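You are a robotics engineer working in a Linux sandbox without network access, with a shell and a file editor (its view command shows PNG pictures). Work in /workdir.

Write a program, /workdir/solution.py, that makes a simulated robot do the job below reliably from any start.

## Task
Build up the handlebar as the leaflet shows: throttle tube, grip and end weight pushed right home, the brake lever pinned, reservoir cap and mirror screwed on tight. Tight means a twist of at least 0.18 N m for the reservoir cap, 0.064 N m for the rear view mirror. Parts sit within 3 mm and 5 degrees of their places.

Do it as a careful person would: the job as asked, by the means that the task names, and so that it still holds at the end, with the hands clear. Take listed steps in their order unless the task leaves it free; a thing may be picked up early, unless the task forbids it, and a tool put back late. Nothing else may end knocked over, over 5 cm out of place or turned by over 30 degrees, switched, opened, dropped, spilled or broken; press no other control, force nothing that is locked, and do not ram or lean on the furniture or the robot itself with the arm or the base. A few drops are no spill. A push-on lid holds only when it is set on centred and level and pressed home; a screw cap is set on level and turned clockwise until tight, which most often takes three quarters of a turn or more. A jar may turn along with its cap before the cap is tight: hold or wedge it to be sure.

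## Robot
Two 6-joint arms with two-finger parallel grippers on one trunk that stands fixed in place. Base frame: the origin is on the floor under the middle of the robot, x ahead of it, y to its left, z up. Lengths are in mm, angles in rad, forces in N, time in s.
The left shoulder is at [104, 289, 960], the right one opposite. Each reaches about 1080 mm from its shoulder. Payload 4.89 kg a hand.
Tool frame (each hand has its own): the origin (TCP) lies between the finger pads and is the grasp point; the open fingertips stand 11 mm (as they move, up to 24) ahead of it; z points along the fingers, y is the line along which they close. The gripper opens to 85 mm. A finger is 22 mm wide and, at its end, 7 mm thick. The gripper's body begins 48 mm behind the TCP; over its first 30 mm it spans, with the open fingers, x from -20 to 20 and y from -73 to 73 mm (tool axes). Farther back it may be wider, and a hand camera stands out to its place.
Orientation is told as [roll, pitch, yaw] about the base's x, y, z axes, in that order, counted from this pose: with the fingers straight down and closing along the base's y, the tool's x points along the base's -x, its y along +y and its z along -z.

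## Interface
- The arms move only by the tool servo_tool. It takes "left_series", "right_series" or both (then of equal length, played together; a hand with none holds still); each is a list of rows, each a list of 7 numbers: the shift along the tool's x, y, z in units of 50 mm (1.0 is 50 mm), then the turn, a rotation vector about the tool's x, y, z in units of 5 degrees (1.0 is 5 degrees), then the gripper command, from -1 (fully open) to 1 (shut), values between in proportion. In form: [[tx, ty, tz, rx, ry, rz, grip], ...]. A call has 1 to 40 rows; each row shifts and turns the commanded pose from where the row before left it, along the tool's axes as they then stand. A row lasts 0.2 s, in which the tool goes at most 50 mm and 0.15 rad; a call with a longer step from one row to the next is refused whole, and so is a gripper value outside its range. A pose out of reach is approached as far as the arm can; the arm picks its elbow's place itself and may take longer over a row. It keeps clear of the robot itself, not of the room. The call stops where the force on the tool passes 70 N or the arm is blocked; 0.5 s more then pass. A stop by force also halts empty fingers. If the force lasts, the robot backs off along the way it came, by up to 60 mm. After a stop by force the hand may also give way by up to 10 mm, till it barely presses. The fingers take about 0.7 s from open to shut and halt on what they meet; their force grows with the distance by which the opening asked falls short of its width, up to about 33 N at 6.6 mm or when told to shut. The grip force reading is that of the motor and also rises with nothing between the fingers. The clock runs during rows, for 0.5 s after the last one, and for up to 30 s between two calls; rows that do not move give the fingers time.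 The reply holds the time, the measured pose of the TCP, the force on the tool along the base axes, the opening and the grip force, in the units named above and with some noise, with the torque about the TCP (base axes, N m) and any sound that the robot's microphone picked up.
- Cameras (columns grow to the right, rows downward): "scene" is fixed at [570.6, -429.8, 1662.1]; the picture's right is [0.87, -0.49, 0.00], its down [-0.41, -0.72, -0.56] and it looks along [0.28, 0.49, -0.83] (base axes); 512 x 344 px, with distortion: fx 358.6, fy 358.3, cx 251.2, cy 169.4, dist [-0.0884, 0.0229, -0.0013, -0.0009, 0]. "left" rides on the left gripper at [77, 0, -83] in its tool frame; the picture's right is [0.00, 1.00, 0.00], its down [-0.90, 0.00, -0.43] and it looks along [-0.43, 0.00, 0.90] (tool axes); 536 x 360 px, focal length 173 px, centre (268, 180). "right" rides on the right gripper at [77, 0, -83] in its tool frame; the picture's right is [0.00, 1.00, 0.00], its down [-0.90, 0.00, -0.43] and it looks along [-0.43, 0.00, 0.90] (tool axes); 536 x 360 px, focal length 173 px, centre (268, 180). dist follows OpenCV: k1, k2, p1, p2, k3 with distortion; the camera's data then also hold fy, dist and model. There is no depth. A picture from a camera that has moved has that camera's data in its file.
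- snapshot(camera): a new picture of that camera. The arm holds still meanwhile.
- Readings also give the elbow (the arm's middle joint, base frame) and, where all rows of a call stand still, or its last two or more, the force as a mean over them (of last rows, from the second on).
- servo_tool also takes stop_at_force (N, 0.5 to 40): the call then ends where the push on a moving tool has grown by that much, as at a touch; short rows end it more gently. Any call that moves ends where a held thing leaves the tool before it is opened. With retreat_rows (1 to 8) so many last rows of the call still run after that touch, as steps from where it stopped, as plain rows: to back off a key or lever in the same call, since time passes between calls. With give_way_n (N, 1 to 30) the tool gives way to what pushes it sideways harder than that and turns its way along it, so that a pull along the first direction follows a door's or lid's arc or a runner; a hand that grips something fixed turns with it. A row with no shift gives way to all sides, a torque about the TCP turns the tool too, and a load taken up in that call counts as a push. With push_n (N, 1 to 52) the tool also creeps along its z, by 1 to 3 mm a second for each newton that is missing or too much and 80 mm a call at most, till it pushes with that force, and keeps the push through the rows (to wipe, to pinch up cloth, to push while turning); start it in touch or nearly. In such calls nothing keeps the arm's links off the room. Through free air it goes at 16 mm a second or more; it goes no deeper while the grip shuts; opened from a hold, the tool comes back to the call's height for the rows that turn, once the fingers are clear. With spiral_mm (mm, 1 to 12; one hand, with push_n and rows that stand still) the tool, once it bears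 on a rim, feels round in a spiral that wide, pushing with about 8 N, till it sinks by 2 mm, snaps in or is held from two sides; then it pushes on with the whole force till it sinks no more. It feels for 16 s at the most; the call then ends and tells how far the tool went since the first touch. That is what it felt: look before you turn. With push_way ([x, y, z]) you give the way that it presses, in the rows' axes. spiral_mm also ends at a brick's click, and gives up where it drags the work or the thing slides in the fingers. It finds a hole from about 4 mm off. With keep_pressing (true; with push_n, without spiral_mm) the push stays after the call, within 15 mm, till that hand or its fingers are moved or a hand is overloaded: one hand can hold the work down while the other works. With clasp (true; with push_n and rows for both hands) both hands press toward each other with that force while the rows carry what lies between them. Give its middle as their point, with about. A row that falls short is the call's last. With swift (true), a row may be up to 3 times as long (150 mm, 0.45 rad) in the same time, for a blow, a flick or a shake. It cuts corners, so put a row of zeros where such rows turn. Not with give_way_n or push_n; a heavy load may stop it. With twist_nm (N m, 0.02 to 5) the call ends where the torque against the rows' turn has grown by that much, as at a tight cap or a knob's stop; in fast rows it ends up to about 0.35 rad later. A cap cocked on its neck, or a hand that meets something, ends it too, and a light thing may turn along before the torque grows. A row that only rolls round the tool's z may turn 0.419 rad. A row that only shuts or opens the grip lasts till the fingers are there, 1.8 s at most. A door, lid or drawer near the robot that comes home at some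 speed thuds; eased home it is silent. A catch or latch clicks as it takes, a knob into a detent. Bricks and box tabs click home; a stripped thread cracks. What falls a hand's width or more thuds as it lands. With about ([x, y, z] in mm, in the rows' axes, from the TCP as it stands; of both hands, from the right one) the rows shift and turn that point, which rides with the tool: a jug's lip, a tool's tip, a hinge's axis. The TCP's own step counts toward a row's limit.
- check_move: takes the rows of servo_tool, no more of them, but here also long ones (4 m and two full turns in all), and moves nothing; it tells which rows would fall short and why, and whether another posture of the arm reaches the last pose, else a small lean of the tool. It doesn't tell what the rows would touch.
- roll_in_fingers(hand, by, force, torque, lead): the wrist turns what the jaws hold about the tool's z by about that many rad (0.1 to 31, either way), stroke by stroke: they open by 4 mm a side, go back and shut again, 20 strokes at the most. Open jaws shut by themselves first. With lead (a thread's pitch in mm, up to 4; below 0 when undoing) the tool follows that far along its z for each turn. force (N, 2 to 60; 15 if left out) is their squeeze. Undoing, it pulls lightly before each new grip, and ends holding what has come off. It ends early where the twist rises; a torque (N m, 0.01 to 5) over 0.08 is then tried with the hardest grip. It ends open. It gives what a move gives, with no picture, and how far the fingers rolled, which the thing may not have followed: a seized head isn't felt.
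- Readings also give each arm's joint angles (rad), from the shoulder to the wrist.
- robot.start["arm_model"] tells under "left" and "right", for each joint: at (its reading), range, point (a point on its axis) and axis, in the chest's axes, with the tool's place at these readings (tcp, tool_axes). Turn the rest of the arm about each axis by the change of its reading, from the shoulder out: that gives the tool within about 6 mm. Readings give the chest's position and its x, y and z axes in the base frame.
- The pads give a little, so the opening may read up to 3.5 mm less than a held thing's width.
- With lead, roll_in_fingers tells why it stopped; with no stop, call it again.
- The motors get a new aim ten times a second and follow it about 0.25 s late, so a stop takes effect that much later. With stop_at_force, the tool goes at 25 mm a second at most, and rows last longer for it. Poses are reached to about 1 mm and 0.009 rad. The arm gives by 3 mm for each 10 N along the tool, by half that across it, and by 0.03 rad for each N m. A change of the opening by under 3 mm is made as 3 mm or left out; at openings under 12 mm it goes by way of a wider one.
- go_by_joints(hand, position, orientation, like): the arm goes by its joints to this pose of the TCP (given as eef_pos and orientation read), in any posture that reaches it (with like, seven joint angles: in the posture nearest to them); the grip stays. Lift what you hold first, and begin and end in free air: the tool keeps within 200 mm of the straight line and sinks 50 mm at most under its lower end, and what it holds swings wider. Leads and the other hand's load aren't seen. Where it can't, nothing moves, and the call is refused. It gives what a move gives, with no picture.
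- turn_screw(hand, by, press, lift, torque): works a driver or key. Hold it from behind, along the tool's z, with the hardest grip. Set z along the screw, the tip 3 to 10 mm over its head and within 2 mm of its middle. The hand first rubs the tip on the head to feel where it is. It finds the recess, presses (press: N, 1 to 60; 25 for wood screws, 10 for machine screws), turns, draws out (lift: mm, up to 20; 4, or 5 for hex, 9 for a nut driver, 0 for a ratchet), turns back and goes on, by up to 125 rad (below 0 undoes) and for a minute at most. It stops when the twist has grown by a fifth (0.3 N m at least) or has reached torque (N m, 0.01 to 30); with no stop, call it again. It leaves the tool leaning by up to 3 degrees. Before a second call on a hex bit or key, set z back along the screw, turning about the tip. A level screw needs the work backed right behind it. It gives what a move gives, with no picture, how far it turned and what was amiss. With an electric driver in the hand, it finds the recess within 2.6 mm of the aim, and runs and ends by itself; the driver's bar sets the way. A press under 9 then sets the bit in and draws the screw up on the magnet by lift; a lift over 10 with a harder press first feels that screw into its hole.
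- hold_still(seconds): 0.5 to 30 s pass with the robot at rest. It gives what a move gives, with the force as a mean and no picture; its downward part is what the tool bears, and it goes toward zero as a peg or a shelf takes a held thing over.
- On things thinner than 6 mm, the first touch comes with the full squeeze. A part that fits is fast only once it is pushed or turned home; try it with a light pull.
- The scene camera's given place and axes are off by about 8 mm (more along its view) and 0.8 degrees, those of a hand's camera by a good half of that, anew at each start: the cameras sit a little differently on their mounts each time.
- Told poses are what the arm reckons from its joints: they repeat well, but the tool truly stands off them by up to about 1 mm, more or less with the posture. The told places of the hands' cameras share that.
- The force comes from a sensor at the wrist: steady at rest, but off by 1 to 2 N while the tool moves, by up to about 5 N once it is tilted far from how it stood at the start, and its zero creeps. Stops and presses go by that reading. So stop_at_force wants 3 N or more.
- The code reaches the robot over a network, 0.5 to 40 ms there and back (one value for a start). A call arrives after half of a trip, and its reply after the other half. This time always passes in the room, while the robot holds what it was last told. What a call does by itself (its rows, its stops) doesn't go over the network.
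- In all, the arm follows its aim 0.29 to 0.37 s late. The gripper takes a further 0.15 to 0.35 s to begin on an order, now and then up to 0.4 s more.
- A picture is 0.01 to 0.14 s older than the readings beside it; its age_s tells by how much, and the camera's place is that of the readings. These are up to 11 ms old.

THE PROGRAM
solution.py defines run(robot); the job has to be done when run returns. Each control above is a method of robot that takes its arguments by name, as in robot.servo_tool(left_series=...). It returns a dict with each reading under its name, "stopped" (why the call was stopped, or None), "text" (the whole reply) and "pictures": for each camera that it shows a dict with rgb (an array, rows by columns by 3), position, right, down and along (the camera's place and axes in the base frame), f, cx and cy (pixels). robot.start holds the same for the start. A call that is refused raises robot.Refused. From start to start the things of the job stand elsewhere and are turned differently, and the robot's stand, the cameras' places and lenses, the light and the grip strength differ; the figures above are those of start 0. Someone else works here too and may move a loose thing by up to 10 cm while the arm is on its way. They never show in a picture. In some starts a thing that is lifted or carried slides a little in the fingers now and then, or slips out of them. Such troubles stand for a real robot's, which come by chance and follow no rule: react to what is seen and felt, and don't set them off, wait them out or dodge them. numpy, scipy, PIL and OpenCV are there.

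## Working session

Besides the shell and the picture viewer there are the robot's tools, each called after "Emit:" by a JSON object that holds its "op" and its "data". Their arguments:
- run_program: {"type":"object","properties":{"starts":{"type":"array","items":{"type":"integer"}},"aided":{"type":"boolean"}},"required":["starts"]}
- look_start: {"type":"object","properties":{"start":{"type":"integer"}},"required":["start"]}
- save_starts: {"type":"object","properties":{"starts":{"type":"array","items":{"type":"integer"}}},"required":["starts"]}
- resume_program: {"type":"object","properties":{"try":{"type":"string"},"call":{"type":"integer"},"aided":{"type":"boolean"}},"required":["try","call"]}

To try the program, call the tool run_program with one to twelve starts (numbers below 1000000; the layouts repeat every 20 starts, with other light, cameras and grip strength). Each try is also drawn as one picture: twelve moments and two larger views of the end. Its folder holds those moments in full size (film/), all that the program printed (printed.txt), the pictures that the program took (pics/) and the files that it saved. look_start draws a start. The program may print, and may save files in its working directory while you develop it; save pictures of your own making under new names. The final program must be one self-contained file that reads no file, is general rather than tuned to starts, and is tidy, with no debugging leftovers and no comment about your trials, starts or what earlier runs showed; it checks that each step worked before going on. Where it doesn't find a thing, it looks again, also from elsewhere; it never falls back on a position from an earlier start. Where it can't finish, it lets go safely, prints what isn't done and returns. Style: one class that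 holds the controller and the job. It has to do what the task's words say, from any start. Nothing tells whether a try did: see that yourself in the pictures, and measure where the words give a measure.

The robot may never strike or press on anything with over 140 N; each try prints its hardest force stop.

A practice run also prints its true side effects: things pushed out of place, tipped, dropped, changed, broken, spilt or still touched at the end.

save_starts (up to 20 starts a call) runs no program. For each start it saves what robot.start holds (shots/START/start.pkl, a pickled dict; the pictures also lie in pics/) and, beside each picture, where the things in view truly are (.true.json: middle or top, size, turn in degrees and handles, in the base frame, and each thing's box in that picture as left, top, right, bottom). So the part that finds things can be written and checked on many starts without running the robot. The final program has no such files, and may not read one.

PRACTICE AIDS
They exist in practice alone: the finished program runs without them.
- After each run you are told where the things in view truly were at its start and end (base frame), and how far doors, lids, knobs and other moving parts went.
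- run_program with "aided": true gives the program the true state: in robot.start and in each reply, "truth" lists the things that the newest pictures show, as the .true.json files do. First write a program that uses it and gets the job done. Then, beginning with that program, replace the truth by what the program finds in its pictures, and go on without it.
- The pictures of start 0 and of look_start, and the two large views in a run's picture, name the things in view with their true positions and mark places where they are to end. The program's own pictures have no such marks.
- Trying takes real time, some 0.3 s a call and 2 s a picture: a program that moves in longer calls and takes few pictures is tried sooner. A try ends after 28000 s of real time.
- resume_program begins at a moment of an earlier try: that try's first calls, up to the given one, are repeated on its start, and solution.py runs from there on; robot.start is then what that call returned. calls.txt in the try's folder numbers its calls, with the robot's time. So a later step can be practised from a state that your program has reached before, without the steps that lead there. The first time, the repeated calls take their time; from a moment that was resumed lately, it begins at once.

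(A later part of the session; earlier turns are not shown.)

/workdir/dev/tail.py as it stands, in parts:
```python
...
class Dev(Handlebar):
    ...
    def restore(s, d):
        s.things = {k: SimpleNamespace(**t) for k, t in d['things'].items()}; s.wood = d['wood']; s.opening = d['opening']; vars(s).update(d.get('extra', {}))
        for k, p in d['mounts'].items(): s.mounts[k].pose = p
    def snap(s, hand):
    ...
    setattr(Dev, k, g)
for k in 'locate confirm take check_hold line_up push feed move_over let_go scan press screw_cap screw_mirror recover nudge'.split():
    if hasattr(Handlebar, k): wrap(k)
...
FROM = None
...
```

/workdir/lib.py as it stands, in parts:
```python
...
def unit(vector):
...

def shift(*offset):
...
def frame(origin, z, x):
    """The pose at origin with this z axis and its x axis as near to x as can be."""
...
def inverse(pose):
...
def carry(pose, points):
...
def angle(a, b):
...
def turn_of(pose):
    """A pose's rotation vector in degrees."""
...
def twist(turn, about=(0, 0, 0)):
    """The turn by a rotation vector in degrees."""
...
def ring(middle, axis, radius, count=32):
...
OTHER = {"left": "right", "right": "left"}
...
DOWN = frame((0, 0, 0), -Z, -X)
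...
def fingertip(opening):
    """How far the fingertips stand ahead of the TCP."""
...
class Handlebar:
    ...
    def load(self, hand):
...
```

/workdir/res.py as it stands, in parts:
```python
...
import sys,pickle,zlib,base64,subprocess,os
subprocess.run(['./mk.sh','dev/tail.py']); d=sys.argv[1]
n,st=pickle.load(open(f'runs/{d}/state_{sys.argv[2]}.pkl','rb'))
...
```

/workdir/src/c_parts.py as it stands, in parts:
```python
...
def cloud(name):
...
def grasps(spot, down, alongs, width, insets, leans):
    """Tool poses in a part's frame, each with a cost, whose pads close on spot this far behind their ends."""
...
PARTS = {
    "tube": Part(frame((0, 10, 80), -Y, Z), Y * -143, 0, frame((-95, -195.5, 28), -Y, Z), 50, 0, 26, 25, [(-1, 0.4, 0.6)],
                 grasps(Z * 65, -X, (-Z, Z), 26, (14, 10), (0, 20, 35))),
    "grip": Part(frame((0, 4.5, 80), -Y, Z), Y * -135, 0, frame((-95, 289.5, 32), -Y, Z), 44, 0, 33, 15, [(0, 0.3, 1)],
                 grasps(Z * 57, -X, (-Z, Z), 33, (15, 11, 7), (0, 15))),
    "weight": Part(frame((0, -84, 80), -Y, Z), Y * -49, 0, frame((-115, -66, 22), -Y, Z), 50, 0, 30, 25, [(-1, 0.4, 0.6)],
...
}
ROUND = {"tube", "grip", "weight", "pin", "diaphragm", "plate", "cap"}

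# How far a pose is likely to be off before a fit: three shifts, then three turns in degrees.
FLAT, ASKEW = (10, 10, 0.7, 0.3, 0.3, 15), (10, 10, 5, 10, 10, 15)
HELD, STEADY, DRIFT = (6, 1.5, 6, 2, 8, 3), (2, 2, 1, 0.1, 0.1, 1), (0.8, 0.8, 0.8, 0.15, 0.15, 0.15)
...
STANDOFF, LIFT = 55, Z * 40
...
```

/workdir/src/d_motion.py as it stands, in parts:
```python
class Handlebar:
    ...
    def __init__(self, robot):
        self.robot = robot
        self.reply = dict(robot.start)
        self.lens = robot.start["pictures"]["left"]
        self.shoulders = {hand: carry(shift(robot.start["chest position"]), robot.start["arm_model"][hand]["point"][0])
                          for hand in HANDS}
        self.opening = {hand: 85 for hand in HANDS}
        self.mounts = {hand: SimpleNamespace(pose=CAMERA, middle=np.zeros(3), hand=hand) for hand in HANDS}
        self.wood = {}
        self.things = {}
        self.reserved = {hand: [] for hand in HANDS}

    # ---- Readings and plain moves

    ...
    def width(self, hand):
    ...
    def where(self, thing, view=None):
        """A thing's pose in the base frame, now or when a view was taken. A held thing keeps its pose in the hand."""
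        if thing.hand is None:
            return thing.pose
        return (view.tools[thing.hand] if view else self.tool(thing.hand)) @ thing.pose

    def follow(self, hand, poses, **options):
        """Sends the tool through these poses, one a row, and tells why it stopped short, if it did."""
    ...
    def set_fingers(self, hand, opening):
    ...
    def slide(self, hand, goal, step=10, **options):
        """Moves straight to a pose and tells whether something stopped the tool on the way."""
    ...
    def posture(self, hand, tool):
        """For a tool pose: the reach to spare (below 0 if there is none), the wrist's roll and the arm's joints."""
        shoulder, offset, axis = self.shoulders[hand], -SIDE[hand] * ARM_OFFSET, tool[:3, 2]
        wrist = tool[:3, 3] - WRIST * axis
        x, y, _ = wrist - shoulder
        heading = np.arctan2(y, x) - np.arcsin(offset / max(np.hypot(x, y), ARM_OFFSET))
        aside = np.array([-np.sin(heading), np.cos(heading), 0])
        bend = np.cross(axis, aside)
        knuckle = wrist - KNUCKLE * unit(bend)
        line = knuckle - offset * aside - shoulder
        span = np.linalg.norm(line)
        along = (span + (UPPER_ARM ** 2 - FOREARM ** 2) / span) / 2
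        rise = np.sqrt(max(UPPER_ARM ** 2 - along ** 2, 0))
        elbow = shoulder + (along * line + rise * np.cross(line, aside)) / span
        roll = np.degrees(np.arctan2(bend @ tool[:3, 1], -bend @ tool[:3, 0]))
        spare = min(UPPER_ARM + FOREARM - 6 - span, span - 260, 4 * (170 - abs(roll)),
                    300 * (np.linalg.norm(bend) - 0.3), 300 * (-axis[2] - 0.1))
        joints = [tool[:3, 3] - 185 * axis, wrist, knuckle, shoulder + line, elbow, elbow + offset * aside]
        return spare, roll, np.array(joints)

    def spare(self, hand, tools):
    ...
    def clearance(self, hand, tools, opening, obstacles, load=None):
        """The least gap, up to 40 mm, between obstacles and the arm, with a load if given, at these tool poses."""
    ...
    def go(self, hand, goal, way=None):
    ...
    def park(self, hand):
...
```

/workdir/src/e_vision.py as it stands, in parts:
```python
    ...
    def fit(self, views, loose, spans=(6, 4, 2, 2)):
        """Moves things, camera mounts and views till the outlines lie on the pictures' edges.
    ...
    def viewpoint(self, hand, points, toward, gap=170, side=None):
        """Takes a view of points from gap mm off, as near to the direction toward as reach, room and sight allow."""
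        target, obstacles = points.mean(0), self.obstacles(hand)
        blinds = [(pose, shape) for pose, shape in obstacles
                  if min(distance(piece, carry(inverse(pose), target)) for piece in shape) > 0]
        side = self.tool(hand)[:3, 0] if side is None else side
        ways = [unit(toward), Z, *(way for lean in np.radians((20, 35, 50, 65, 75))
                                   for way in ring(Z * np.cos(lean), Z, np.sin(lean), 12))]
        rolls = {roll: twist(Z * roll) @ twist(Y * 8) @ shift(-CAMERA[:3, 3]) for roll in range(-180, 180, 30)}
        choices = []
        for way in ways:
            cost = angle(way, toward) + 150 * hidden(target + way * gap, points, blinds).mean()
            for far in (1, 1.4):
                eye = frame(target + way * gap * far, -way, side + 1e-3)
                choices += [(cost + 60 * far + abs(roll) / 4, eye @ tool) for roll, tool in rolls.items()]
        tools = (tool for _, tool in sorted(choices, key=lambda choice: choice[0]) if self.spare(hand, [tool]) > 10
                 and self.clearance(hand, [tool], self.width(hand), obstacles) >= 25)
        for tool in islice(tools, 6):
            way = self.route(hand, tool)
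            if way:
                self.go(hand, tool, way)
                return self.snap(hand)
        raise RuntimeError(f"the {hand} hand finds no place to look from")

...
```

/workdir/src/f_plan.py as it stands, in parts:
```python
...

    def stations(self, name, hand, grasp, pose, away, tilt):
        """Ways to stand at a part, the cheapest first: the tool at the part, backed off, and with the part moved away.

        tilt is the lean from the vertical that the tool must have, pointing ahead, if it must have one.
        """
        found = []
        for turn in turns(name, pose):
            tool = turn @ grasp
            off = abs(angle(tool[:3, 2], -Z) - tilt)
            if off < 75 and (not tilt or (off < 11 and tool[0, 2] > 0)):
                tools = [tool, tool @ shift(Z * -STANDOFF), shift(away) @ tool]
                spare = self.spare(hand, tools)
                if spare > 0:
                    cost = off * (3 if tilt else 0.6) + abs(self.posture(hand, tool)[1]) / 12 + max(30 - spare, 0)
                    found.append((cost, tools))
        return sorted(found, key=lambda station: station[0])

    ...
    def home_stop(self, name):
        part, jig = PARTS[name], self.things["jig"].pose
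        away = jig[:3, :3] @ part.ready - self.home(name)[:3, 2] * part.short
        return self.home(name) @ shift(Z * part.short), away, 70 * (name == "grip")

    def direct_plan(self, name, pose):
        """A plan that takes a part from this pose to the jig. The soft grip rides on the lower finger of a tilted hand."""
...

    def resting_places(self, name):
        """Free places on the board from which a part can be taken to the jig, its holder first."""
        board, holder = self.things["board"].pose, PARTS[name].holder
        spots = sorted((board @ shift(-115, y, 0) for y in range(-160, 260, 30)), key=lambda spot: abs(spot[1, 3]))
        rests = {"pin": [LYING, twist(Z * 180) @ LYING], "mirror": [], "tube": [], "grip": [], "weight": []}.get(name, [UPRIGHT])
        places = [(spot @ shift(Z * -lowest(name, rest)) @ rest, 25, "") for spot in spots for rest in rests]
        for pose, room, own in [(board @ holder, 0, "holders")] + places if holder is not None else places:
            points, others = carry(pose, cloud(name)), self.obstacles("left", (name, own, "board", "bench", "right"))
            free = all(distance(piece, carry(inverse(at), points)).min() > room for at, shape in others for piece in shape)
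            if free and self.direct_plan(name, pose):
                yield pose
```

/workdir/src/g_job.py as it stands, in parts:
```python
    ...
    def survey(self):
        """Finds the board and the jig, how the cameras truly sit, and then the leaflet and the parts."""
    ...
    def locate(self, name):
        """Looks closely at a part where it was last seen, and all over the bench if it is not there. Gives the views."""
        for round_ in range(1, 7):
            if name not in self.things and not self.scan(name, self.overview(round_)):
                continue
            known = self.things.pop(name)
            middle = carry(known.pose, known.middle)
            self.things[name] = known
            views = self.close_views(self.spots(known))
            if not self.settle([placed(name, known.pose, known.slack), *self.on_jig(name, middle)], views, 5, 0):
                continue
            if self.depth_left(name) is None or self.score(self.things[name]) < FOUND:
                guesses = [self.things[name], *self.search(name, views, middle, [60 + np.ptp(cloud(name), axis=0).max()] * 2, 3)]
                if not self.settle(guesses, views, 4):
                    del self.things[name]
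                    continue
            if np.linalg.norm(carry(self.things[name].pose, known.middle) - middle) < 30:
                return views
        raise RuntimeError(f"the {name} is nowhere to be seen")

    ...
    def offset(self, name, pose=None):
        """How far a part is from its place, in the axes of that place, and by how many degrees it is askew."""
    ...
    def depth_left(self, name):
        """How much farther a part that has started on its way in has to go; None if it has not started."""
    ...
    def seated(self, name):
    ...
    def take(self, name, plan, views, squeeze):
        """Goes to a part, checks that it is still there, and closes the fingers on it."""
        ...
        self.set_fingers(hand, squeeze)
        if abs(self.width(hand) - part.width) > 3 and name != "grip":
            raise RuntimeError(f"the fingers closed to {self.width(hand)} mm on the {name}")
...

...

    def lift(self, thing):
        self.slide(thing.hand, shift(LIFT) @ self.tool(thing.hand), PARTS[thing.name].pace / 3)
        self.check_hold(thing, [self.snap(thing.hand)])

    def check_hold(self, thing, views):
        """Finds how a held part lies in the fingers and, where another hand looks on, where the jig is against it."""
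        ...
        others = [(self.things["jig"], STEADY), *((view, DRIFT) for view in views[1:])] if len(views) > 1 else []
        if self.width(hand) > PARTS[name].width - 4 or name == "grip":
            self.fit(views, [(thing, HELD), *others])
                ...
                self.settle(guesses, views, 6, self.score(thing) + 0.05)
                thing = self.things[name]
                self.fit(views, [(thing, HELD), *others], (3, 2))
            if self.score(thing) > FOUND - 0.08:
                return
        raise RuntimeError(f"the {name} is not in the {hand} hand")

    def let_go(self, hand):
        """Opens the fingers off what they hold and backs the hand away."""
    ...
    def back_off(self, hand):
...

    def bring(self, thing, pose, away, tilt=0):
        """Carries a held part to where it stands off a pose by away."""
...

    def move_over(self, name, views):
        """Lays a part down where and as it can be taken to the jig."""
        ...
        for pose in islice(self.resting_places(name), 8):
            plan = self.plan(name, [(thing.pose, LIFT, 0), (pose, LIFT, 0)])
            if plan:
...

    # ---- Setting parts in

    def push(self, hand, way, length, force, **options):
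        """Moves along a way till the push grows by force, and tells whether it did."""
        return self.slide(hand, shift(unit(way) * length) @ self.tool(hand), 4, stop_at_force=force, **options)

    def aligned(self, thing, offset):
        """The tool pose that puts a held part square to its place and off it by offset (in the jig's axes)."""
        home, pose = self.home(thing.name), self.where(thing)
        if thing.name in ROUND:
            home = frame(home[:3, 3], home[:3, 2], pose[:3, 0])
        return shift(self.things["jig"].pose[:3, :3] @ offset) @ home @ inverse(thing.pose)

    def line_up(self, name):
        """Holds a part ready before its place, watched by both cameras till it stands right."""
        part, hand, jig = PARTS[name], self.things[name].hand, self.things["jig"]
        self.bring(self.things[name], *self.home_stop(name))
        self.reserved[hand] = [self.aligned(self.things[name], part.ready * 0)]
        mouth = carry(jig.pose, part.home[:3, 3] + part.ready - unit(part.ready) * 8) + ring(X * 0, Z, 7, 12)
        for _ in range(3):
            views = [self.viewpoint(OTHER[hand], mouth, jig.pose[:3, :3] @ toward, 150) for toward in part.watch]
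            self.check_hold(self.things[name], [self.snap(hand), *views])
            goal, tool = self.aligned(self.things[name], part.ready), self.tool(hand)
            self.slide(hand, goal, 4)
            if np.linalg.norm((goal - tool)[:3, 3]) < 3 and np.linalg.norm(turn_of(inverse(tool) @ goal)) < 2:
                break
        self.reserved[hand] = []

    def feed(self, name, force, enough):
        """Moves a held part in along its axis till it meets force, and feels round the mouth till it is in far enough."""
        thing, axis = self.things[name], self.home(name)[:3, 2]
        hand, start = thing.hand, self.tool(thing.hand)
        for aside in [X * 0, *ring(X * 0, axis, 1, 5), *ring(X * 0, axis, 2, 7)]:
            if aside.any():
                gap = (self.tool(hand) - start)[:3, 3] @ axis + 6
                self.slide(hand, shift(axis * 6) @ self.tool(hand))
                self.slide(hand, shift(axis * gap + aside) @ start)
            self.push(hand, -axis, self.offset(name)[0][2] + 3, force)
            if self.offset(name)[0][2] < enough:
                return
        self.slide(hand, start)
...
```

View /workdir/v/a.png

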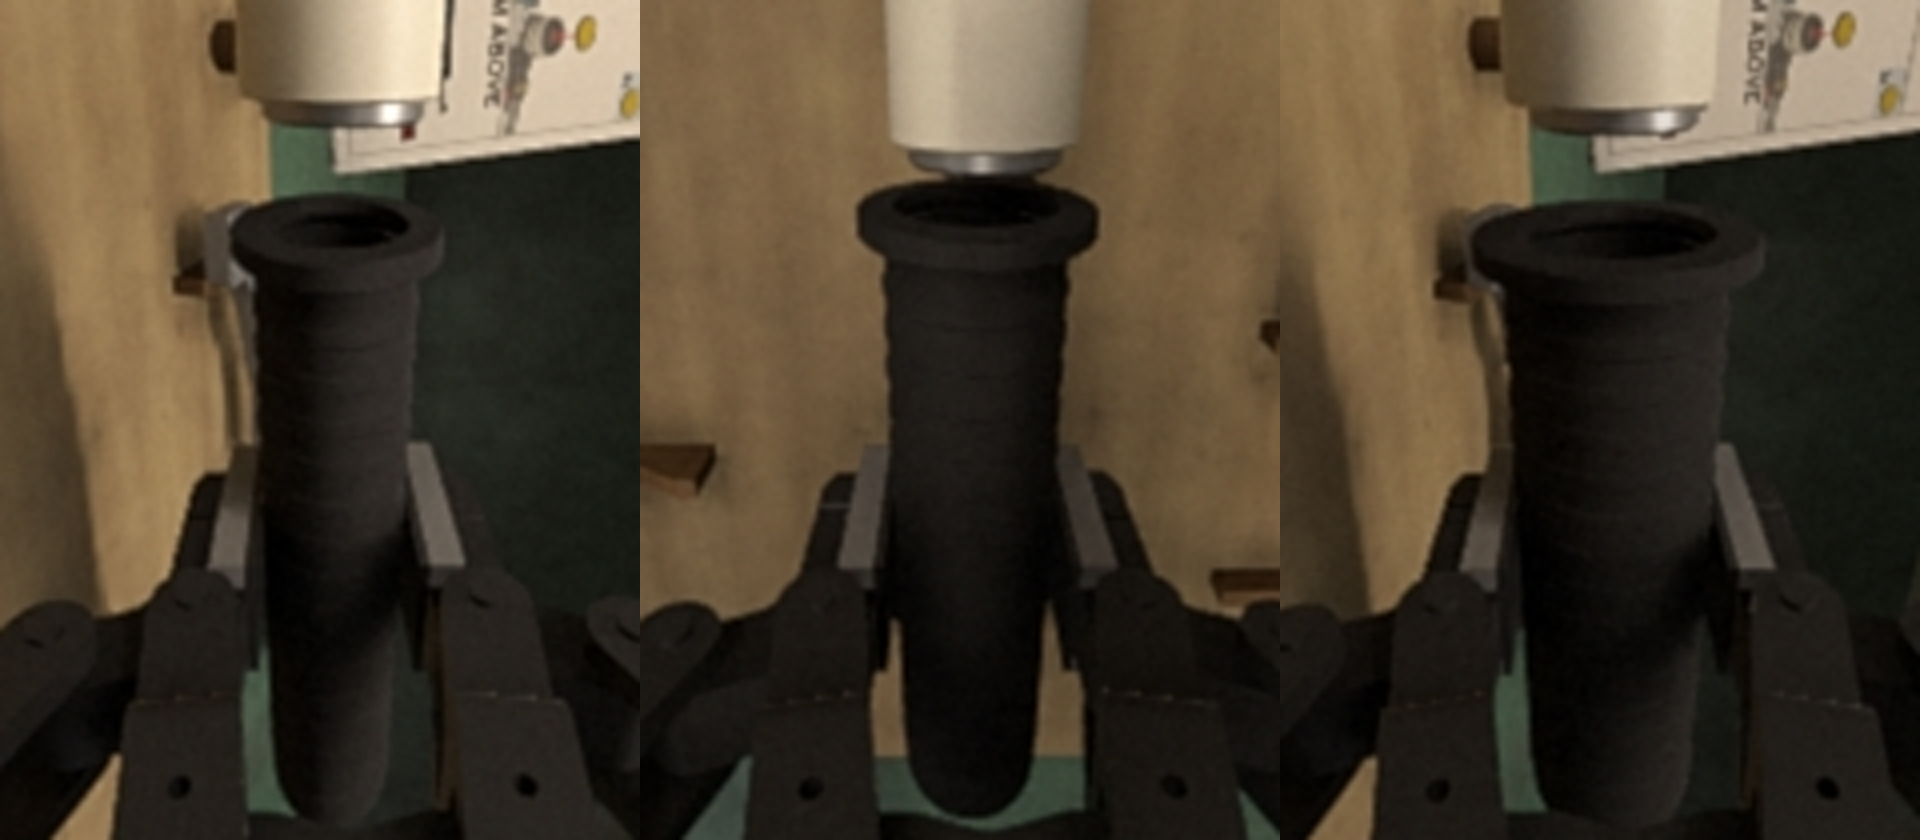

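```bash
cd /workdir; cat dev/e24.py dev/e25.py; for d in runs/027_start9 runs/028_start9; do cut -c1-200 $d/printed.txt | head -34; done; python3 -c "
import pickle
d=pickle.load(open('shots/0/start.pkl','rb')); print(d['arm_model']['left']['range'])"
```

```text
def run(robot):
    d = D2(robot); B = np.array([804, -30, 754.]); h = 'left'; R = rpy(0, 0, 150)
    d.go(h, B + [0.4, 74, 260], R); d.truth('mirror', cam='left')
    d.go(h, B + [0.4, 74, 220], R, step=1, stop_at_force=3); d.say(h, 'down'); d.truth('mirror', cam='left')
    d.still(h, 5, push_n=5); d.say(h, 'push'); d.truth('mirror', cam='left')
    tot = 0; a0 = 150
    def turn(deg, per):
        n = int(round(deg / per)); y0 = np.degrees(d.rd[h + '_orientation'][2])
        o = d.servo(h, [[0, 0, 0, 0, 0, per / 5, 1]] * n, twist_nm=0.12); y1 = np.degrees(d.rd[h + '_orientation'][2])
        return (y0 - y1 + 5) % 360 - 5, o['stopped']
    a, st = turn(300, 15); tot += a; d.say(h, f'turn {tot:.1f}')
    for k in range(8):
        p, R = d.pose(h); d.width(h, 40)
        d.go(h, p + [0, 0, 55], R); d.servo(h, [[0, 0, 0, 0, 0, -4.5, d.grip[h]]] * 8); R = d.pose(h)[1]; d.go(h, [B[0], B[1] + 74, p[2]], R); d.width(h, 0)
        if tot < 800: a, st = turn(180, 15); tot += a; d.say(h, f'turn {tot:.1f}')
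        else:
            for j in range(6):
                a, st = turn(30, 2); tot += a; d.say(h, f'turn {tot:.1f}')
                if st: break
        d.truth('mirror', cam='left')
        if st: break
    for i in range(3):
        o = d.servo(h, [[0, 0, 0, 0, 0, .1, 1]] * 2); d.say(h, 'more'); d.truth('mirror', cam='left')
    p, R = d.pose(h); d.width(h, 40); d.go(h, p + [0, 0, 55], R); d.truth('mirror')
def run(robot):
    d = D2(robot); L = 'left'; h = 'right'; P = np.array([620, 60, 1000.])
    d.go(h, [480, -330, 1100], rpy()); d.go(L, P, rpy())
    Rr = Rot.from_euler('x', 60, degrees=True).as_matrix() @ rpy(0, 0, 90)
    d.go(h, [600, -110, 1090], Rr); d.say(h, 'obs')
    for n, yaw, w in [('a', 0, 85), ('b', 90, 85), ('c', 90, 30), ('d', -90, 0)]:
        d.go(L, P, rpy(0, 0, yaw)); d.width(L, w); p = d.snap(h); p['other'] = d.pose(L), d.rd[L + '_grip_width'], d.q(L); pickle.dump(p, open(n + '.pkl', 'wb'))
    o = robot.check_move(right_series=[[0, 0, 1, 0, 0, 0, -1]] * 5); print({k: v for k, v in o.items() if k != 'pictures'})
   TRUE rear view mirror [ -3.  77. 202.] -30.0 0 [121. 283.]
down t=408.7 [  0.4  74.9 250.6] [  0.29   0.   149.66] F [-0.8 -0.2 -0.2] M [0.02, 0.11, 0.0] w 16.1 38.9 ['stopped in row 12 (left hand): the force on the tool changed by as much as was asked; the '
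   TRUE rear view mirror [ -3.  77. 193.] -30.0 0 [112. 273.]
push t=410.4 [  0.8  75.1 247.2] [  0.4   -0.11 149.71] F [-1.6  0.  -0.5] M [-0.01, 0.25, 0.0] w 16.1 38.6 []
   TRUE rear view mirror [ -3.  77. 189.] -30.0 1 [109. 270.]
turn 299.7 t=415.2 [  0.4  73.8 247. ] [   0.     -0.23 -150.  ] F [-2.2 -1.2 -1.1] M [-0.18, 0.33, 0.01] w 16.1 38.9 []
grip left 40 40.0 0.1 [-0.2  0.  -0.2] 416.5
grip left 0 16.1 38.8 [ 1.4 -1.6  0.7] 422.5
turn 479.3 t=425.6 [  0.2  73.9 246.3] [  -0.11    0.11 -150.  ] F [ 2.4 -0.5  0.4] M [0.25, -0.33, 0.04] w 16.1 39.2 []
   TRUE rear view mirror [  5.  77. 186.] -150.0 0 [105. 266.]
grip left 40 40.0 0.1 [-0.2  0.   0.4] 427.0
grip left 0 16.1 38.8 [0.2 0.3 0.5] 433.1
turn 659.5 t=436.3 [ -0.2  73.5 246.3] [   0.      0.11 -150.17] F [-4.  -1.6  0.3] M [0.02, -0.07, 0.05] w 16.1 39.0 []
   TRUE rear view mirror [ -4.  72. 185.] 30.0 0 [105. 266.]
grip left 40 40.0 0.0 [0.1 0.2 0.3] 438.0
grip left 0 16.1 38.2 [ 1.9 -1.3  0. ] 444.1
turn 839.4 t=447.2 [ -0.1  73.6 245.7] [  -0.11    0.   -149.43] F [-1.1  0.9  0. ] M [-0.24, 0.03, 0.03] w 16.1 39.0 []
   TRUE rear view mirror [  5.  77. 185.] -149.0 0 [104. 265.]
grip left 40 40.0 0.1 [-0.2  0.1  0.2] 448.6
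grip left 0 16.1 38.6 [ 1.6 -1.8  0.4] 454.6
turn 869.5 t=458.3 [  0.8  73.7 246. ] [0.11 0.23 0.4 ] F [ 0.9 -3.   0.2] M [-0.01, 0.0, 0.04] w 16.1 38.5 []
turn 899.3 t=462.1 [  0.7  73.7 245.7] [  0.11   0.17 -29.39] F [ 0.5 -2.7  0.3] M [-0.02, -0.02, 0.05] w 16.1 38.7 []
turn 929.2 t=465.8 [  0.5  73.5 245.6] [  0.     0.11 -59.3 ] F [ 0.2 -2.5  0.4] M [-0.01, -0.04, 0.03] w 16.1 38.8 []
turn 959.4 t=469.5 [  0.1  73.2 245.6] [  0.     0.11 -89.5 ] F [ 0.1 -2.7  0.1] M [0.03, 0.0, 0.05] w 16.1 39.1 []
turn 989.4 t=473.2 [ -0.2  73.4 245.5] [   0.      0.11 -119.52] F [-3.1 -2.4  0.2] M [-0.01, -0.05, 0.03] w 16.1 38.8 []
turn 1019.5 t=476.9 [ -0.3  73.6 245.4] [   0.      0.11 -149.6 ] F [-3.9 -1.4  0.1] M [-0.29, -0.06, 0.03] w 16.1 38.9 []
   TRUE rear view mirror [ -4.  72. 184.] 31.0 0 [103. 264.]
grip left 40 40.0 0.1 [0.3 0.3 0.1] 478.7
grip left 0 16.1 38.6 [ 0.8 -0.4  0.4] 484.7
turn 1049.4 t=488.4 [  0.4  74.1 245.3] [0.4 0.  0.4] F [ 0.3 -3.   0.6] M [0.0, 0.05, 0.03] w 16.1 38.7 []
turn 1079.3 t=492.1 [  0.3  74.1 245.2] [  0.17   0.   -29.51] F [ 0.5 -3.2  0.4] M [0.04, 0.03, 0.04] w 16.1 38.6 []
turn 1109.2 t=495.9 [  0.   74.  245.2] [  0.11   0.   -59.42] F [ 0.4 -2.9  0.1] M [0.01, 0.0, 0.01] w 16.1 39.2 []
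turn 1139.2 t=499.6 [ -0.1  74.  245.1] [  0.11   0.   -89.38] F [ 0.  -2.6  0.3] M [-0.26, 0.0, 0.02] w 16.1 38.9 []
turn 1169.4 t=503.3 [ -0.2  74.1 245. ] [   0.11    0.   -119.63] F [ 0.1 -2.6  0.3] M [-0.27, -0.01, 0.04] w 16.1 38.9 []
obs t=6.8 [-204.3  -79.2  335.9] [ -0.29 -60.1   90.13] F [-0.8  4.1  1.4] M [-0.49, -0.08, -0.18] w 85.1 0.1 []
grip left 85 85.1 0.1 [ 0.2  0.1 -0.1] 8.6
grip left 85 85.1 0.1 [0.1 0.1 0.3] 12.6
grip left 30 29.9 0.0 [0.3 0.1 0.3] 15.1
grip left 0 0.0 30.3 [ 0.4 -0.1  0. ] 23.0
{'stopped': None, 'text': 'every row is in reach', 'every row is in reach': '', 'truth': [{'name': 'throttle tube', 'centre': [709.0, -288.0, 782.0], 'size': [34.0, 34.0, 125.0], 'yaw': -39.0, 'tilt':
[[-2.96706, 2.96706], [-1.65806, 1.95477], [0.0, 0.0], [0.03491, 2.86234], [-1.15192, 4.76475], [-2.96706, 2.96706], [-3.05433, 3.05433]]
```

```bash
cd /workdir; cut -c1-260 runs/027_start9/printed.txt | tail -n +35; cat dev/e21.py dev/e22.py dev/e23.py; for d in runs/024_start9 runs/025_start9 runs/026_start9; do echo $d; cut -c1-240 $d/printed.txt | tail -22; done
```

```text
turn 1199.3 t=507.0 [ -0.2  74.2 244.9] [   0.      0.11 -149.48] F [-0.3 -2.5  0.4] M [-0.29, -0.04, 0.03] w 16.1 38.5 []
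   TRUE rear view mirror [  5.  77. 183.] -149.0 0 [103. 264.]
grip left 40 40.0 0.0 [0.  0.2 0.2] 508.3
grip left 0 16.1 38.9 [0.  0.6 0.6] 514.4
turn 1229.4 t=518.1 [  0.5  74.1 244.7] [-0.11  0.17  0.46] F [0.  0.5 0.5] M [-0.07, -0.01, 0.04] w 16.1 38.4 []
turn 1259.4 t=521.8 [  0.5  74.  244.6] [ -0.11   0.23 -29.51] F [-0.2  0.2  0.8] M [0.0, -0.03, 0.03] w 16.1 38.8 []
turn 1289.3 t=525.5 [  0.4  74.  244.5] [ -0.11   0.17 -59.47] F [-0.3  0.2  0.3] M [-0.01, -0.07, 0.04] w 16.1 38.4 []
turn 1319.3 t=529.2 [ -0.1  74.1 244.5] [ -0.11   0.17 -89.44] F [ 0.6 -0.6  0.3] M [0.24, -0.04, 0.03] w 16.1 38.6 []
turn 1349.1 t=533.0 [ -0.2  74.1 244.4] [  -0.11    0.06 -119.29] F [ 0.6 -0.5  0.8] M [0.22, -0.04, 0.04] w 16.1 38.7 []
turn 1379.3 t=538.3 [ -0.2  74.1 244.3] [  -0.11    0.11 -149.48] F [0.1 0.2 0.2] M [-0.03, -0.01, 0.15] w 16.1 38.4 []
   TRUE rear view mirror [ -4.  72. 183.] 31.0 0 [102. 263.]
grip left 40 40.0 0.0 [0.1 0.2 0.2] 539.8
grip left 0 16.1 39.0 [0.2 0.2 0.4] 545.7
turn 1380.7 t=546.7 [  0.5  74.5 243.7] [ 0.11  0.17 29.11] F [0.  0.5 0.4] M [-0.03, -0.02, -0.02] w 16.1 38.7 ['stopped in row 3 (left hand): the torque grew by the amount asked; the commanded pose is n']
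   TRUE rear view mirror [ -4.  72. 183.] 30.0 0 [102. 263.]
more t=547.9 [  0.6  74.5 243.7] [ 0.11  0.17 29.22] F [-0.2 -0.1  0.6] M [-0.01, 0.0, 0.54] w 16.1 38.5 []
   TRUE rear view mirror [ -4.  72. 183.] 30.0 0 [102. 263.]
more t=549.0 [  0.6  74.5 243.7] [ 0.11  0.17 28.93] F [-0.2  0.1  0.6] M [-0.03, -0.01, 0.81] w 16.1 39.3 []
   TRUE rear view mirror [ -4.  72. 183.] 30.0 0 [102. 263.]
more t=550.2 [  0.6  74.6 243.7] [ 0.    0.23 28.3 ] F [ 0.  -0.1  0.6] M [-0.02, 0.0, 1.16] w 16.3 38.6 []
   TRUE rear view mirror [ -4.  72. 183.] 30.0 0 [102. 263.]
grip left 40 40.5 0.0 [-0.1  0.1  0.4] 551.7
   TRUE rear view mirror [ -4.  72. 183.] 30.0 0 [102. 263.]
def run(robot):
    d = D2(robot); B = np.array([804, -30, 754.]); h = 'left'; R = rpy()
    d.go(h, B + [44, 110, 230], R); d.width(h, 85)
    d.go(h, B + [20, 290, 230], R)
    for n, (p, Q) in enumerate([((85, 290, 170), rpy(0, -45, 0)), ((80, 290, 80), rpy(0, -40, 0)), ((70, 290, 200), rpy(0, 0, 0)), ((125, 290, 200), rpy(0, 0, 0))]):
        d.go(h, B + p, Q); d.say(h, 'v'); d.snap(h, f'm{n}')
    d.go(h, B + [125, 290, 200], rpy(0, 0, 90)); d.say(h, 'v'); d.snap(h, 'm4')
    d.go(h, B + [125, 290, 160], rpy(0, 0, 90)); d.say(h, 'v'); d.snap(h, 'm5'); print(d.q(h))
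def run(robot):
    d = D2(robot); B = np.array([804, -30, 754.]); h = 'left'; R = rpy(0, 0, 90)
    d.width(h, 40); d.go(h, B + [125, 290, 140], R); d.snap(h, 'n0'); d.width(h, 0); d.say(h, 'grip'); d.truth('mirror', cam='left')
    d.go(h, B + [125, 290, 185], R, step=10); d.say(h, 'up'); d.truth('mirror', cam='left'); d.snap(h, 'n1')
    d.go(h, B + [125, 290, 285], R); d.go(h, B + [0, 74, 285], R); d.truth('mirror', cam='left'); d.snap(h, 'n2')
    d.go(h, B + [0.4, 74, 260], R); d.truth('mirror', cam='left'); d.snap(h, 'n3'); d.snap('scene', 's3')
    d.go(h, B + [0.4, 74, 220], R, step=1, stop_at_force=3); d.say(h, 'down'); d.truth('mirror', cam='left'); d.snap(h, 'n4'); print(d.q(h))
    for i in range(8):
        o = d.servo(h, [[0, 0, 0, 0, 0, 1.5, 1]] * 4, push_n=4, twist_nm=0.12); d.say(h, 'turn'); d.truth('mirror', cam='left'); print(d.q(h)[5])
        if o['stopped']: break
def run(robot):
    d = D2(robot); B = np.array([804, -30, 754.]); h = 'left'
    for k in range(8):
        p, R = d.pose(h); d.width(h, 40); d.truth('mirror', cam='left')
        d.go(h, p + [0, 0, 55], R); d.servo(h, [[0, 0, 0, 0, 0, -4.5, d.grip[h]]] * 8); R = d.pose(h)[1]; d.go(h, [B[0], B[1] + 74, p[2]], R); d.width(h, 0); d.say(h, 'regrip')
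        for i in range(3):
            o = d.servo(h, [[0, 0, 0, 0, 0, 1.5, 1]] * 8, twist_nm=0.12); d.say(h, 'turn'); d.truth('mirror', cam='left')
            if o['stopped']: break
        if o['stopped']: break
    for i in range(3):
        o = d.servo(h, [[0, 0, 0, 0, 0, .2, 1]] * 8, twist_nm=0.05); d.say(h, 'more'); d.truth('mirror', cam='left')
    p, R = d.pose(h); d.width(h, 40); d.go(h, p + [0, 0, 55], R); d.truth('mirror handlebar')
runs/024_start9
grip left 85 85.1 0.1 [ 0.  -0.2 -0.2] 381.2
v t=384.8 [ 85.  289.6 169.7] [  0.11 -44.58  -0.52] F [ 0.9 -0.1 -0.5] M [-0.06, 0.04, 0.09] w 85.1 0.1 []
v t=386.0 [ 80.4 290.3  80.4] [  0.17 -40.28  -0.17] F [ 0.9 -0.1 -0.2] M [-0.05, 0.08, 0.07] w 85.1 0.1 []
v t=387.9 [ 69.9 290.5 198.9] [-0.11  0.11  0.4 ] F [ 0.2  0.  -0.4] M [0.01, 0.02, -0.01] w 85.1 0.0 []
v t=389.1 [125.2 289.9 200.9] [-0.11  0.17 -0.11] F [-0.3  0.1 -0.1] M [-0.02, -0.06, 0.01] w 85.1 0.0 []
v t=392.2 [125.2 290.  199.7] [ 0.   -0.11 90.13] F [-0.3  0.4 -0.3] M [-0.03, -0.06, 0.0] w 85.1 0.1 []
v t=393.3 [125.  290.2 159.8] [ 0.   -0.11 90.01] F [-0.1  0.2 -0.1] M [-0.01, -0.03, 0.01] w 85.1 0.1 []
[0.03 1.11 0.43 1.55 1.57 1.6 ]
runs/025_start9
1.353
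turn t=409.6 [  0.6  74.  244.1] [ 0.    0.   29.79] F [3.5 2.7 1.4] M [0.07, 0.03, 0.03] w 16.1 39.2 []
   TRUE rear view mirror [  5.  77. 186.] -150.0 0 [106. 267.]
0.827
turn t=411.1 [  0.9  73.9 244. ] [ 0.    0.   -0.11] F [4.3 0.4 2.8] M [0.02, 0.11, 0.02] w 16.1 38.5 []
   TRUE rear view mirror [  5.  74. 186.] 180.0 0 [106. 267.]
0.305
turn t=412.7 [  0.8  73.5 243.9] [ -0.11   0.   -30.19] F [3.7 0.2 1.2] M [0.07, 0.03, 0.02] w 16.1 38.7 []
   TRUE rear view mirror [  4.  72. 186.] 150.0 0 [106. 267.]
-0.22
turn t=414.2 [  0.4  73.1 243.8] [ -0.11   0.   -59.99] F [0.2 1.1 2.9] M [0.06, 0.07, 0.01] w 16.1 38.6 []
   TRUE rear view mirror [  3.  70. 186.] 120.0 0 [105. 266.]
-0.74
turn t=415.8 [  0.   73.1 243.7] [ -0.11   0.   -90.18] F [ 0.9 -3.   2.6] M [0.07, 0.06, 0.02] w 16.1 38.2 []
   TRUE rear view mirror [  0.  69. 186.] 90.0 0 [105. 266.]
-1.267
turn t=417.3 [ -0.3  73.1 243.6] [  -0.11    0.   -120.38] F [-0.1 -0.4  2.9] M [0.01, 0.02, 0.03] w 16.1 38.8 []
   TRUE rear view mirror [ -2.  70. 186.] 60.0 0 [105. 266.]
-1.794
turn t=418.9 [ -0.4  73.4 243.5] [  -0.11   -0.11 -150.06] F [-3.4  0.3  0.7] M [0.03, -0.04, 0.04] w 16.1 38.4 []
   TRUE rear view mirror [ -4.  72. 186.] 30.0 0 [105. 266.]
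-2.313
runs/026_start9
   TRUE rear view mirror [ -4.  72. 183.] 30.0 0 [103. 264.]
grip left 40 40.0 0.0 [0.3 0.1 0.4] 481.6
   TRUE rear view mirror [ -4.  72. 183.] 30.0 0 [103. 264.]
grip left 0 16.1 38.6 [-0.1  0.2  0.6] 487.7
regrip t=487.7 [  0.4  73.8 240.2] [ 0.23  0.   30.02] F [-0.1  0.2  0.6] M [-0.02, -0.02, 0.02] w 16.1 38.6 []
turn t=490.0 [  0.4  73.4 240. ] [  0.11   0.11 -29.79] F [-0.2  0.   0.5] M [-0.02, -0.01, 0.03] w 16.1 38.9 []
   TRUE rear view mirror [ -4.  77. 183.] -30.0 0 [102. 263.]
turn t=492.4 [  0.1  73.3 239.7] [  0.11   0.   -90.3 ] F [-3.3 -2.   0.4] M [-0.03, -0.02, 0.06] w 16.1 39.1 []
   TRUE rear view mirror [  0.  79. 183.] -90.0 0 [102. 263.]
turn t=494.0 [  0.3  74.7 239.6] [   0.     -0.11 -113.79] F [0.4 2.6 0. ] M [-0.09, 0.01, 0.01] w 16.1 38.7 ['stopped in row 6 (left hand): the torque grew by the amount asked; the commanded pose is n']
   TRUE rear view mirror [  2.  79. 183.] -113.0 0 [102. 263.]
more t=494.8 [  0.3  74.7 239.6] [   0.     -0.11 -114.02] F [0.  1.2 0.2] M [-0.02, 0.0, 0.1] w 16.1 38.9 ['stopped in row 2 (left hand): the torque grew by the amount asked; the commanded pose is n']
   TRUE rear view mirror [  2.  79. 183.] -113.0 0 [102. 263.]
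more t=495.7 [  0.3  74.7 239.6] [   0.     -0.11 -113.9 ] F [0.2 0.4 0.4] M [-0.01, 0.02, 0.09] w 16.1 38.9 ['stopped in row 2 (left hand): the torque grew by the amount asked; the commanded pose is n']
   TRUE rear view mirror [  2.  79. 183.] -113.0 0 [102. 263.]
more t=496.7 [  0.3  74.7 239.6] [   0.     -0.11 -113.9 ] F [-0.1  0.2  0.3] M [0.0, -0.04, 0.04] w 16.1 38.8 ['stopped in row 2 (left hand): the torque grew by the amount asked; the commanded pose is n']
   TRUE rear view mirror [  2.  79. 183.] -113.0 0 [102. 263.]
grip left 40 40.5 0.1 [0.  0.1 0.5] 498.1
   TRUE rear view mirror [  2.  79. 183.] -113.0 0 [102. 263.]
   TRUE handlebar [15. 26. 58.] -90.0 0 [  0. 116.]
   TRUE handlebar board [0. 0. 7.] -90.0 0 [-14.  29.]
   TRUE handlebar leaflet [338.  48. 119.] -79.0 0 [-14. 251.]
```

```bash
cd /workdir; python3 - <<'E'
def sub(p,a,b,n=1):
    s=open(p).read(); assert s.count(a)>=1,(p,a); open(p,'w').write(s.replace(a,b))
sub('src/c_parts.py','''44, 0, 33, 15, [(0, 0.3, 1)],
                 grasps(Z * 57, -X, (-Z, Z), 33, (15, 11, 7), (0, 15))),''','''50, 28.5, 29, 15, [(0, 0.3, 1)],
                 grasps(Z * 57, -X, (-Z, Z), 29, (21, 15), (0, 15))),''')
sub('src/c_parts.py','Y * -135, 0, frame((-95, 289.5','Y * -135, 90, frame((-95, 289.5')
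sub('src/c_parts.py','ROUND = {"tube", "grip", "weight", "pin", "diaphragm", "plate", "cap"}','''ROUND = {"tube", "grip", "weight", "pin", "diaphragm", "plate", "cap"}
SLID, SCREWED = {"tube", "grip", "weight"}, {"cap", "mirror"}
# The rubber grip goes on only while it is round: it then lies on the lower of two level fingers that barely touch it.
EASED = 32.5''')
sub('src/d_motion.py','300 * (-axis[2] - 0.1))','300 * (0.15 - axis[2]))')
sub('src/d_motion.py','''        self.reserved = {hand: [] for hand in HANDS}
''','''        self.reserved = {hand: [] for hand in HANDS}
        self.done, self.tight = set(), set()
''')
sub('src/d_motion.py','''        if thing.hand is None:
            return thing.pose
''','''        if thing.hand is None:
            return self.home(thing.name) if thing.name in self.done else thing.pose
''')
sub('src/e_vision.py','''if self.spare(hand, [tool]) > 10
                 and self.clearance''','''if tool[2, 2] < -0.15
                 and self.spare(hand, [tool]) > 10 and self.clearance''')
sub('src/f_plan.py','''        tilt is the lean from the vertical that the tool must have, pointing ahead, if it must have one.
''','''        tilt is the lean from the vertical that the tool must have, if it must have one.
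''')
sub('src/f_plan.py','''            off = abs(angle(tool[:3, 2], -Z) - tilt)
            if off < 75 and (not tilt or (off < 11 and tool[0, 2] > 0)):''','''            off = abs(angle(tool[:3, 2], -Z) - (tilt or 0))
            if off < (75 if tilt is None else 5):''')
sub('src/f_plan.py','off * (3 if tilt else 0.6)','0.6 * off')
sub('src/f_plan.py','def stations(self, name, hand, grasp, pose, away, tilt):','def stations(self, name, hand, grasp, pose, away, tilt=None):')
s=open('src/f_plan.py').read()
a=s.index('        return self.home(name) @ shift(Z * part.short), away, 70'); b=s.index('    def resting_places')
s=s[:a]+'''        return self.home(name) @ shift(Z * part.short), away, 90 if name == "grip" else None

'''+s[b:]
s=s.replace('if free and self.direct_plan(name, pose):','if free and self.plan(name, [(pose, LIFT), self.home_stop(name)]):')
open('src/f_plan.py','w').write(s)

p='src/g_job.py'; s=open(p).read()
s=s.replace('''            if np.linalg.norm(carry(self.things[name].pose, known.middle) - middle) < 30:
                return views
''','''            thing = self.things[name]
            if self.depth_left(name) is not None:
                self.fit(views, [(thing, thing.slack), (self.things["jig"], STEADY), (views[1], DRIFT)], (3, 2, 2))
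            if np.linalg.norm(carry(thing.pose, thing.middle) - middle) < 30:
                return views
''')
s=s.replace('''        if abs(self.width(hand) - part.width) > 3 and name != "grip":''','''        if abs(self.width(hand) - part.width) > (7 if name == "grip" else 3):''')
s=s.replace('''    def lift(self, thing):
        self.slide(thing.hand, shift(LIFT) @''','''    def lift(self, thing, away=LIFT):
        self.slide(thing.hand, shift(away) @''')
s=s.replace('''if self.width(hand) > PARTS[name].width - 4 or name == "grip":''','''if self.width(hand) > PARTS[name].width - 4:''')
s=s.replace('def bring(self, thing, pose, away, tilt=0):','def bring(self, thing, pose, away, tilt=None):')
s=s.replace('[(thing.pose, LIFT, 0), (pose, LIFT, 0)]','[(thing.pose, LIFT), (pose, LIFT)]')
a=s.index('    # ---- Setting parts in')
s=s[:a]+'''    # ---- Setting parts in

    def push(self, hand, way, length, force, step=3):
        """Moves along a way till the push grows by force, and tells whether it did."""
        return self.slide(hand, shift(unit(way) * length) @ self.tool(hand), step, stop_at_force=force)

    def aligned(self, thing, offset):
        """The tool pose that puts a held part square to its place and off it by offset (in the jig's axes)."""
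        home, pose = self.home(thing.name), self.where(thing)
        if thing.name in ROUND:
            home = frame(home[:3, 3], home[:3, 2], pose[:3, 0])
        return shift(self.things["jig"].pose[:3, :3] @ offset) @ home @ inverse(thing.pose)

    def line_up(self, name):
        """Holds a part ready before its place, watched by both cameras till it stands right."""
        part, hand, jig = PARTS[name], self.things[name].hand, self.things["jig"]
        self.bring(self.things[name], *self.home_stop(name))
        if name == "grip":
            self.set_fingers(hand, EASED)
        self.reserved[hand] = [self.aligned(self.things[name], part.ready * 0)]
        mouth = carry(jig.pose, part.home[:3, 3] + part.ready - unit(part.ready) * 8) + ring(X * 0, Z, 7, 12)
        for _ in range(3):
            views = [self.viewpoint(OTHER[hand], mouth, jig.pose[:3, :3] @ toward, 150) for toward in part.watch]
            self.check_hold(self.things[name], [self.snap(hand), *views])
            goal, tool = self.aligned(self.things[name], part.ready), self.tool(hand)
            self.slide(hand, goal, 4)
            if np.linalg.norm((goal - tool)[:3, 3]) < 3 and np.linalg.norm(turn_of(inverse(tool) @ goal)) < 2:
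                break
        self.reserved[hand] = []

    def feed(self, name, force, enough):
        """Moves a held part in along its axis till it meets force, and feels round the mouth till it is in far enough."""
        thing, axis = self.things[name], self.home(name)[:3, 2]
        hand, start = thing.hand, self.tool(thing.hand)
        for aside in [X * 0, *ring(X * 0, axis, 1, 5), *ring(X * 0, axis, 2, 7)]:
            if aside.any():
                gap = (self.tool(hand) - start)[:3, 3] @ axis + 6
                self.slide(hand, shift(axis * 6) @ self.tool(hand))
                self.slide(hand, shift(axis * gap + aside) @ start)
            self.push(hand, -axis, self.offset(name)[0][2] + (-5 if name in SLID else 3), force)
            if self.offset(name)[0][2] < enough:
                return
        self.slide(hand, start)
        raise RuntimeError(f"the {name} does not go in")

    def start_grip(self):
        """Slips the lightly held grip onto the tube, takes hold of it and rolls the hand up clear of the holders."""
        hand, axis = self.things["grip"].hand, self.home("grip")[:3, 2]
        self.slide(hand, self.aligned(self.things["grip"], PARTS["grip"].ready + Y * 36), 2)
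        self.check_hold(self.things["grip"], [self.snap(hand), self.snap(OTHER[hand])])
        if (self.depth_left("grip") or np.inf) > 110:
            self.slide(hand, shift(axis * 36) @ self.tool(hand), 3)
            raise RuntimeError("the grip did not go onto the tube")
        self.set_fingers(hand, 0)
        self.slide(hand, twist(axis * -25, self.home("grip")[:3, 3]) @ self.tool(hand), 6)

    def set_in(self, name):
        """Sets a part that is held ready into its place."""
        thing, part = self.things[name], PARTS[name]
        hand, axes = thing.hand, self.things["jig"].pose[:3, :3]
        if name == "grip":
            self.start_grip()
        elif name in SLID:
            self.feed(name, 6, np.linalg.norm(part.ready) - 25)
        elif name == "lever":
            self.push(hand, -Z, part.ready[2] + 4, 3)
            self.push(hand, axes[:, 1], 36, 4)
            self.push(hand, -axes[:, 0], 7, 4, 1.5)
        else:
            self.feed(name, 12 if name == "diaphragm" else 4, {"diaphragm": 3, "mirror": 7}.get(name, part.short + 2.5))

    def push_home(self, name):
        """Pushes a held part along the bar till it stops, the last bit slowly."""
        hand, axis = self.things[name].hand, self.home(name)[:3, 2]
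        depth = self.offset(name)[0][2]
        if depth < 7 or not self.push(hand, -axis, depth - 5, 16):
            self.push(hand, -axis, 16, 13, 1)

    def fetch(self, name, views):
        """Takes a part from where it is, be that part way in, and brings it home."""
        thing, started = self.things[name], self.depth_left(name) is not None
        if started and name in SLID:
            plan = self.plan(name, [(thing.pose, self.home(name)[:3, 3] - thing.pose[:3, 3])])
        else:
            away = self.things["jig"].pose[:3, :3] @ (PARTS[name].ready * (1, 1, name != "lever")) if started else LIFT
            plan = self.plan(name, [(thing.pose, away), self.home_stop(name)])
        if plan is None:
            self.move_over(name, views)
            return
        if started and name in SLID:
            self.take(name, plan, views, 0)
        else:
            self.take(name, plan, views, PARTS[name].squeeze)
            self.lift(thing, away)
            self.line_up(name)
            self.set_in(name)
        if name in SLID:
            self.push_home(name)
        self.let_go(plan.hand)

    def press(self, name):
        """Presses a part that has started on its way down, with shut fingertips."""
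        thing, top = self.things[name], Z * cloud(name)[:, 2].max()
        spot = carry(thing.pose, top * (name != "diaphragm") + Z * 3 * (name == "diaphragm")) + Z * (fingertip(0) + 12)
        obstacles = self.obstacles("left", (name, "right"))
        tools = [(self.spare(hand, [tool]) + 5 * self.clearance(hand, [shift(Z * -14) @ tool], 0, obstacles), hand, tool)
                 for hand in HANDS for tool in (shift(spot) @ twist(Z * yaw) @ DOWN for yaw in range(0, 360, 45))]
        _, hand, tool = max(tools, key=lambda entry_: entry_[0])
        self.park(OTHER[hand])
        self.set_fingers(hand, 0)
        self.go(hand, tool)
        self.push(hand, -Z, 16 + self.depth_left(name), 12, 1.5)
        self.back_off(hand)

    # ---- Screwing parts tight

    def screw(self, name, views):
        """Takes a part that stands on its thread straight from above and turns it till it is tight."""
        plan = self.plan(name, [(self.things[name].pose, LIFT, 0)])
        if plan is None:
            raise RuntimeError(f"no hand reaches the {name} from above")
        if name == "cap":
            self.screw_cap(plan, views)
        else:
            self.screw_mirror(plan, views)
        self.tight.add(name)

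    def screw_cap(self, plan, views):
        hand, cap = plan.hand, self.things["cap"]
        self.take("cap", plan, views, 0)
        cap.pose, cap.hand = self.home("cap"), None
        for _ in range(4):
            self.reply.update(self.robot.roll_in_fingers(hand=hand, by=8, force=25, torque=0.3, lead=2.4))
            self.opening[hand] = self.width(hand)
            if "torque" in (self.reply["stopped"] or ""):
                self.back_off(hand)
                return
        raise RuntimeError("the cap does not get tight")

    def screw_mirror(self, plan, views):
        """Turns the mirror by its head in half turns; between them the open hand rises over it and rolls back."""
        hand, mirror = plan.hand, self.things["mirror"]
        stem = self.home("mirror")[:3, 3]
        self.take("mirror", plan, views, 0)
        for _ in range(12):
            tool = self.tool(hand)
            stroke = int(min(180, 150 - self.posture(hand, tool)[1]) / 2)
            self.follow(hand, [twist(Z * -2 * step, stem) @ tool for step in range(1, stroke + 1)], twist_nm=0.12)
            if self.reply["stopped"]:
                self.follow(hand, [self.tool(hand) @ twist(Z * 0.2 * step) for step in (1, 2, 3, 3, 3)])
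                if abs(self.reply[hand + "_moment"][2]) > 0.12:
                    self.let_go(hand)
                    return
            else:
                tool = twist(Z * 180, stem) @ self.tool(hand)
                self.let_go(hand)
                self.slide(hand, shift(Z * STANDOFF) @ tool, 45)
                self.slide(hand, tool, stop_at_force=6)
                self.set_fingers(hand, 0)
                mirror.pose, mirror.hand = inverse(self.tool(hand)) @ mirror.pose, hand
        raise RuntimeError("the mirror does not get tight")

    # ---- The job

    def recover(self):
        """Frees the hands after a step that went wrong."""
        for hand in HANDS:
            self.reserved[hand] = []
            thing = self.load(hand)
            if thing and self.depth_left(thing.name) is None and self.width(hand) > PARTS[thing.name].width - 4:
                for pose in islice(self.resting_places(thing.name), 1):
                    self.bring(thing, pose, LIFT)
                    self.push(hand, -Z, LIFT[2] + 4, 3)
            self.let_go(hand)

    def build(self, name):
        """Gets one part into its place, going by what it finds each time that it looks."""
        pressed = False
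        for _ in range(10):
            try:
                views = self.locate(name)
                started = self.depth_left(name) is not None
                if started and name in SCREWED - self.tight:
                    self.screw(name, views)
                elif self.seated(name):
                    self.done.add(name)
                    return
                elif started and name in ("pin", "diaphragm", "plate") and not pressed:
                    pressed = True
                    self.press(name)
                else:
                    pressed = False
                    self.fetch(name, views)
            except (RuntimeError, self.robot.Refused) as trouble:
                print(f"Trying anew: {trouble}.")
                self.recover()
        raise RuntimeError(f"the {name} is not in its place")

    def run(self):
        self.survey()
        for name in PARTS:
            self.build(name)
        for hand in HANDS:
            self.park(hand)
'''
open(p,'w').write(s)
sub('dev/tail.py',"press screw_cap","start_grip press screw_cap")
sub('dev/tail.py',"s.opening = d['opening'];","s.opening = d['opening']; s.done = set(list(PARTS)[:list(PARTS).index(FROM)]);")
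E
python3 res.py 031_start9 grip; sed -n '55,62p' runs/031_start9/calls.txt
```

```text
79 runs/031_start9/calls.txt
own call 58
55 140.1 s servo_tool
56 143.9 s servo_tool
57 143.9 s snapshot
58 147.1 s servo_tool
59 147.1 s snapshot
60 151.1 s servo_tool
61 154.3 s servo_tool
62 154.3 s snapshot
```

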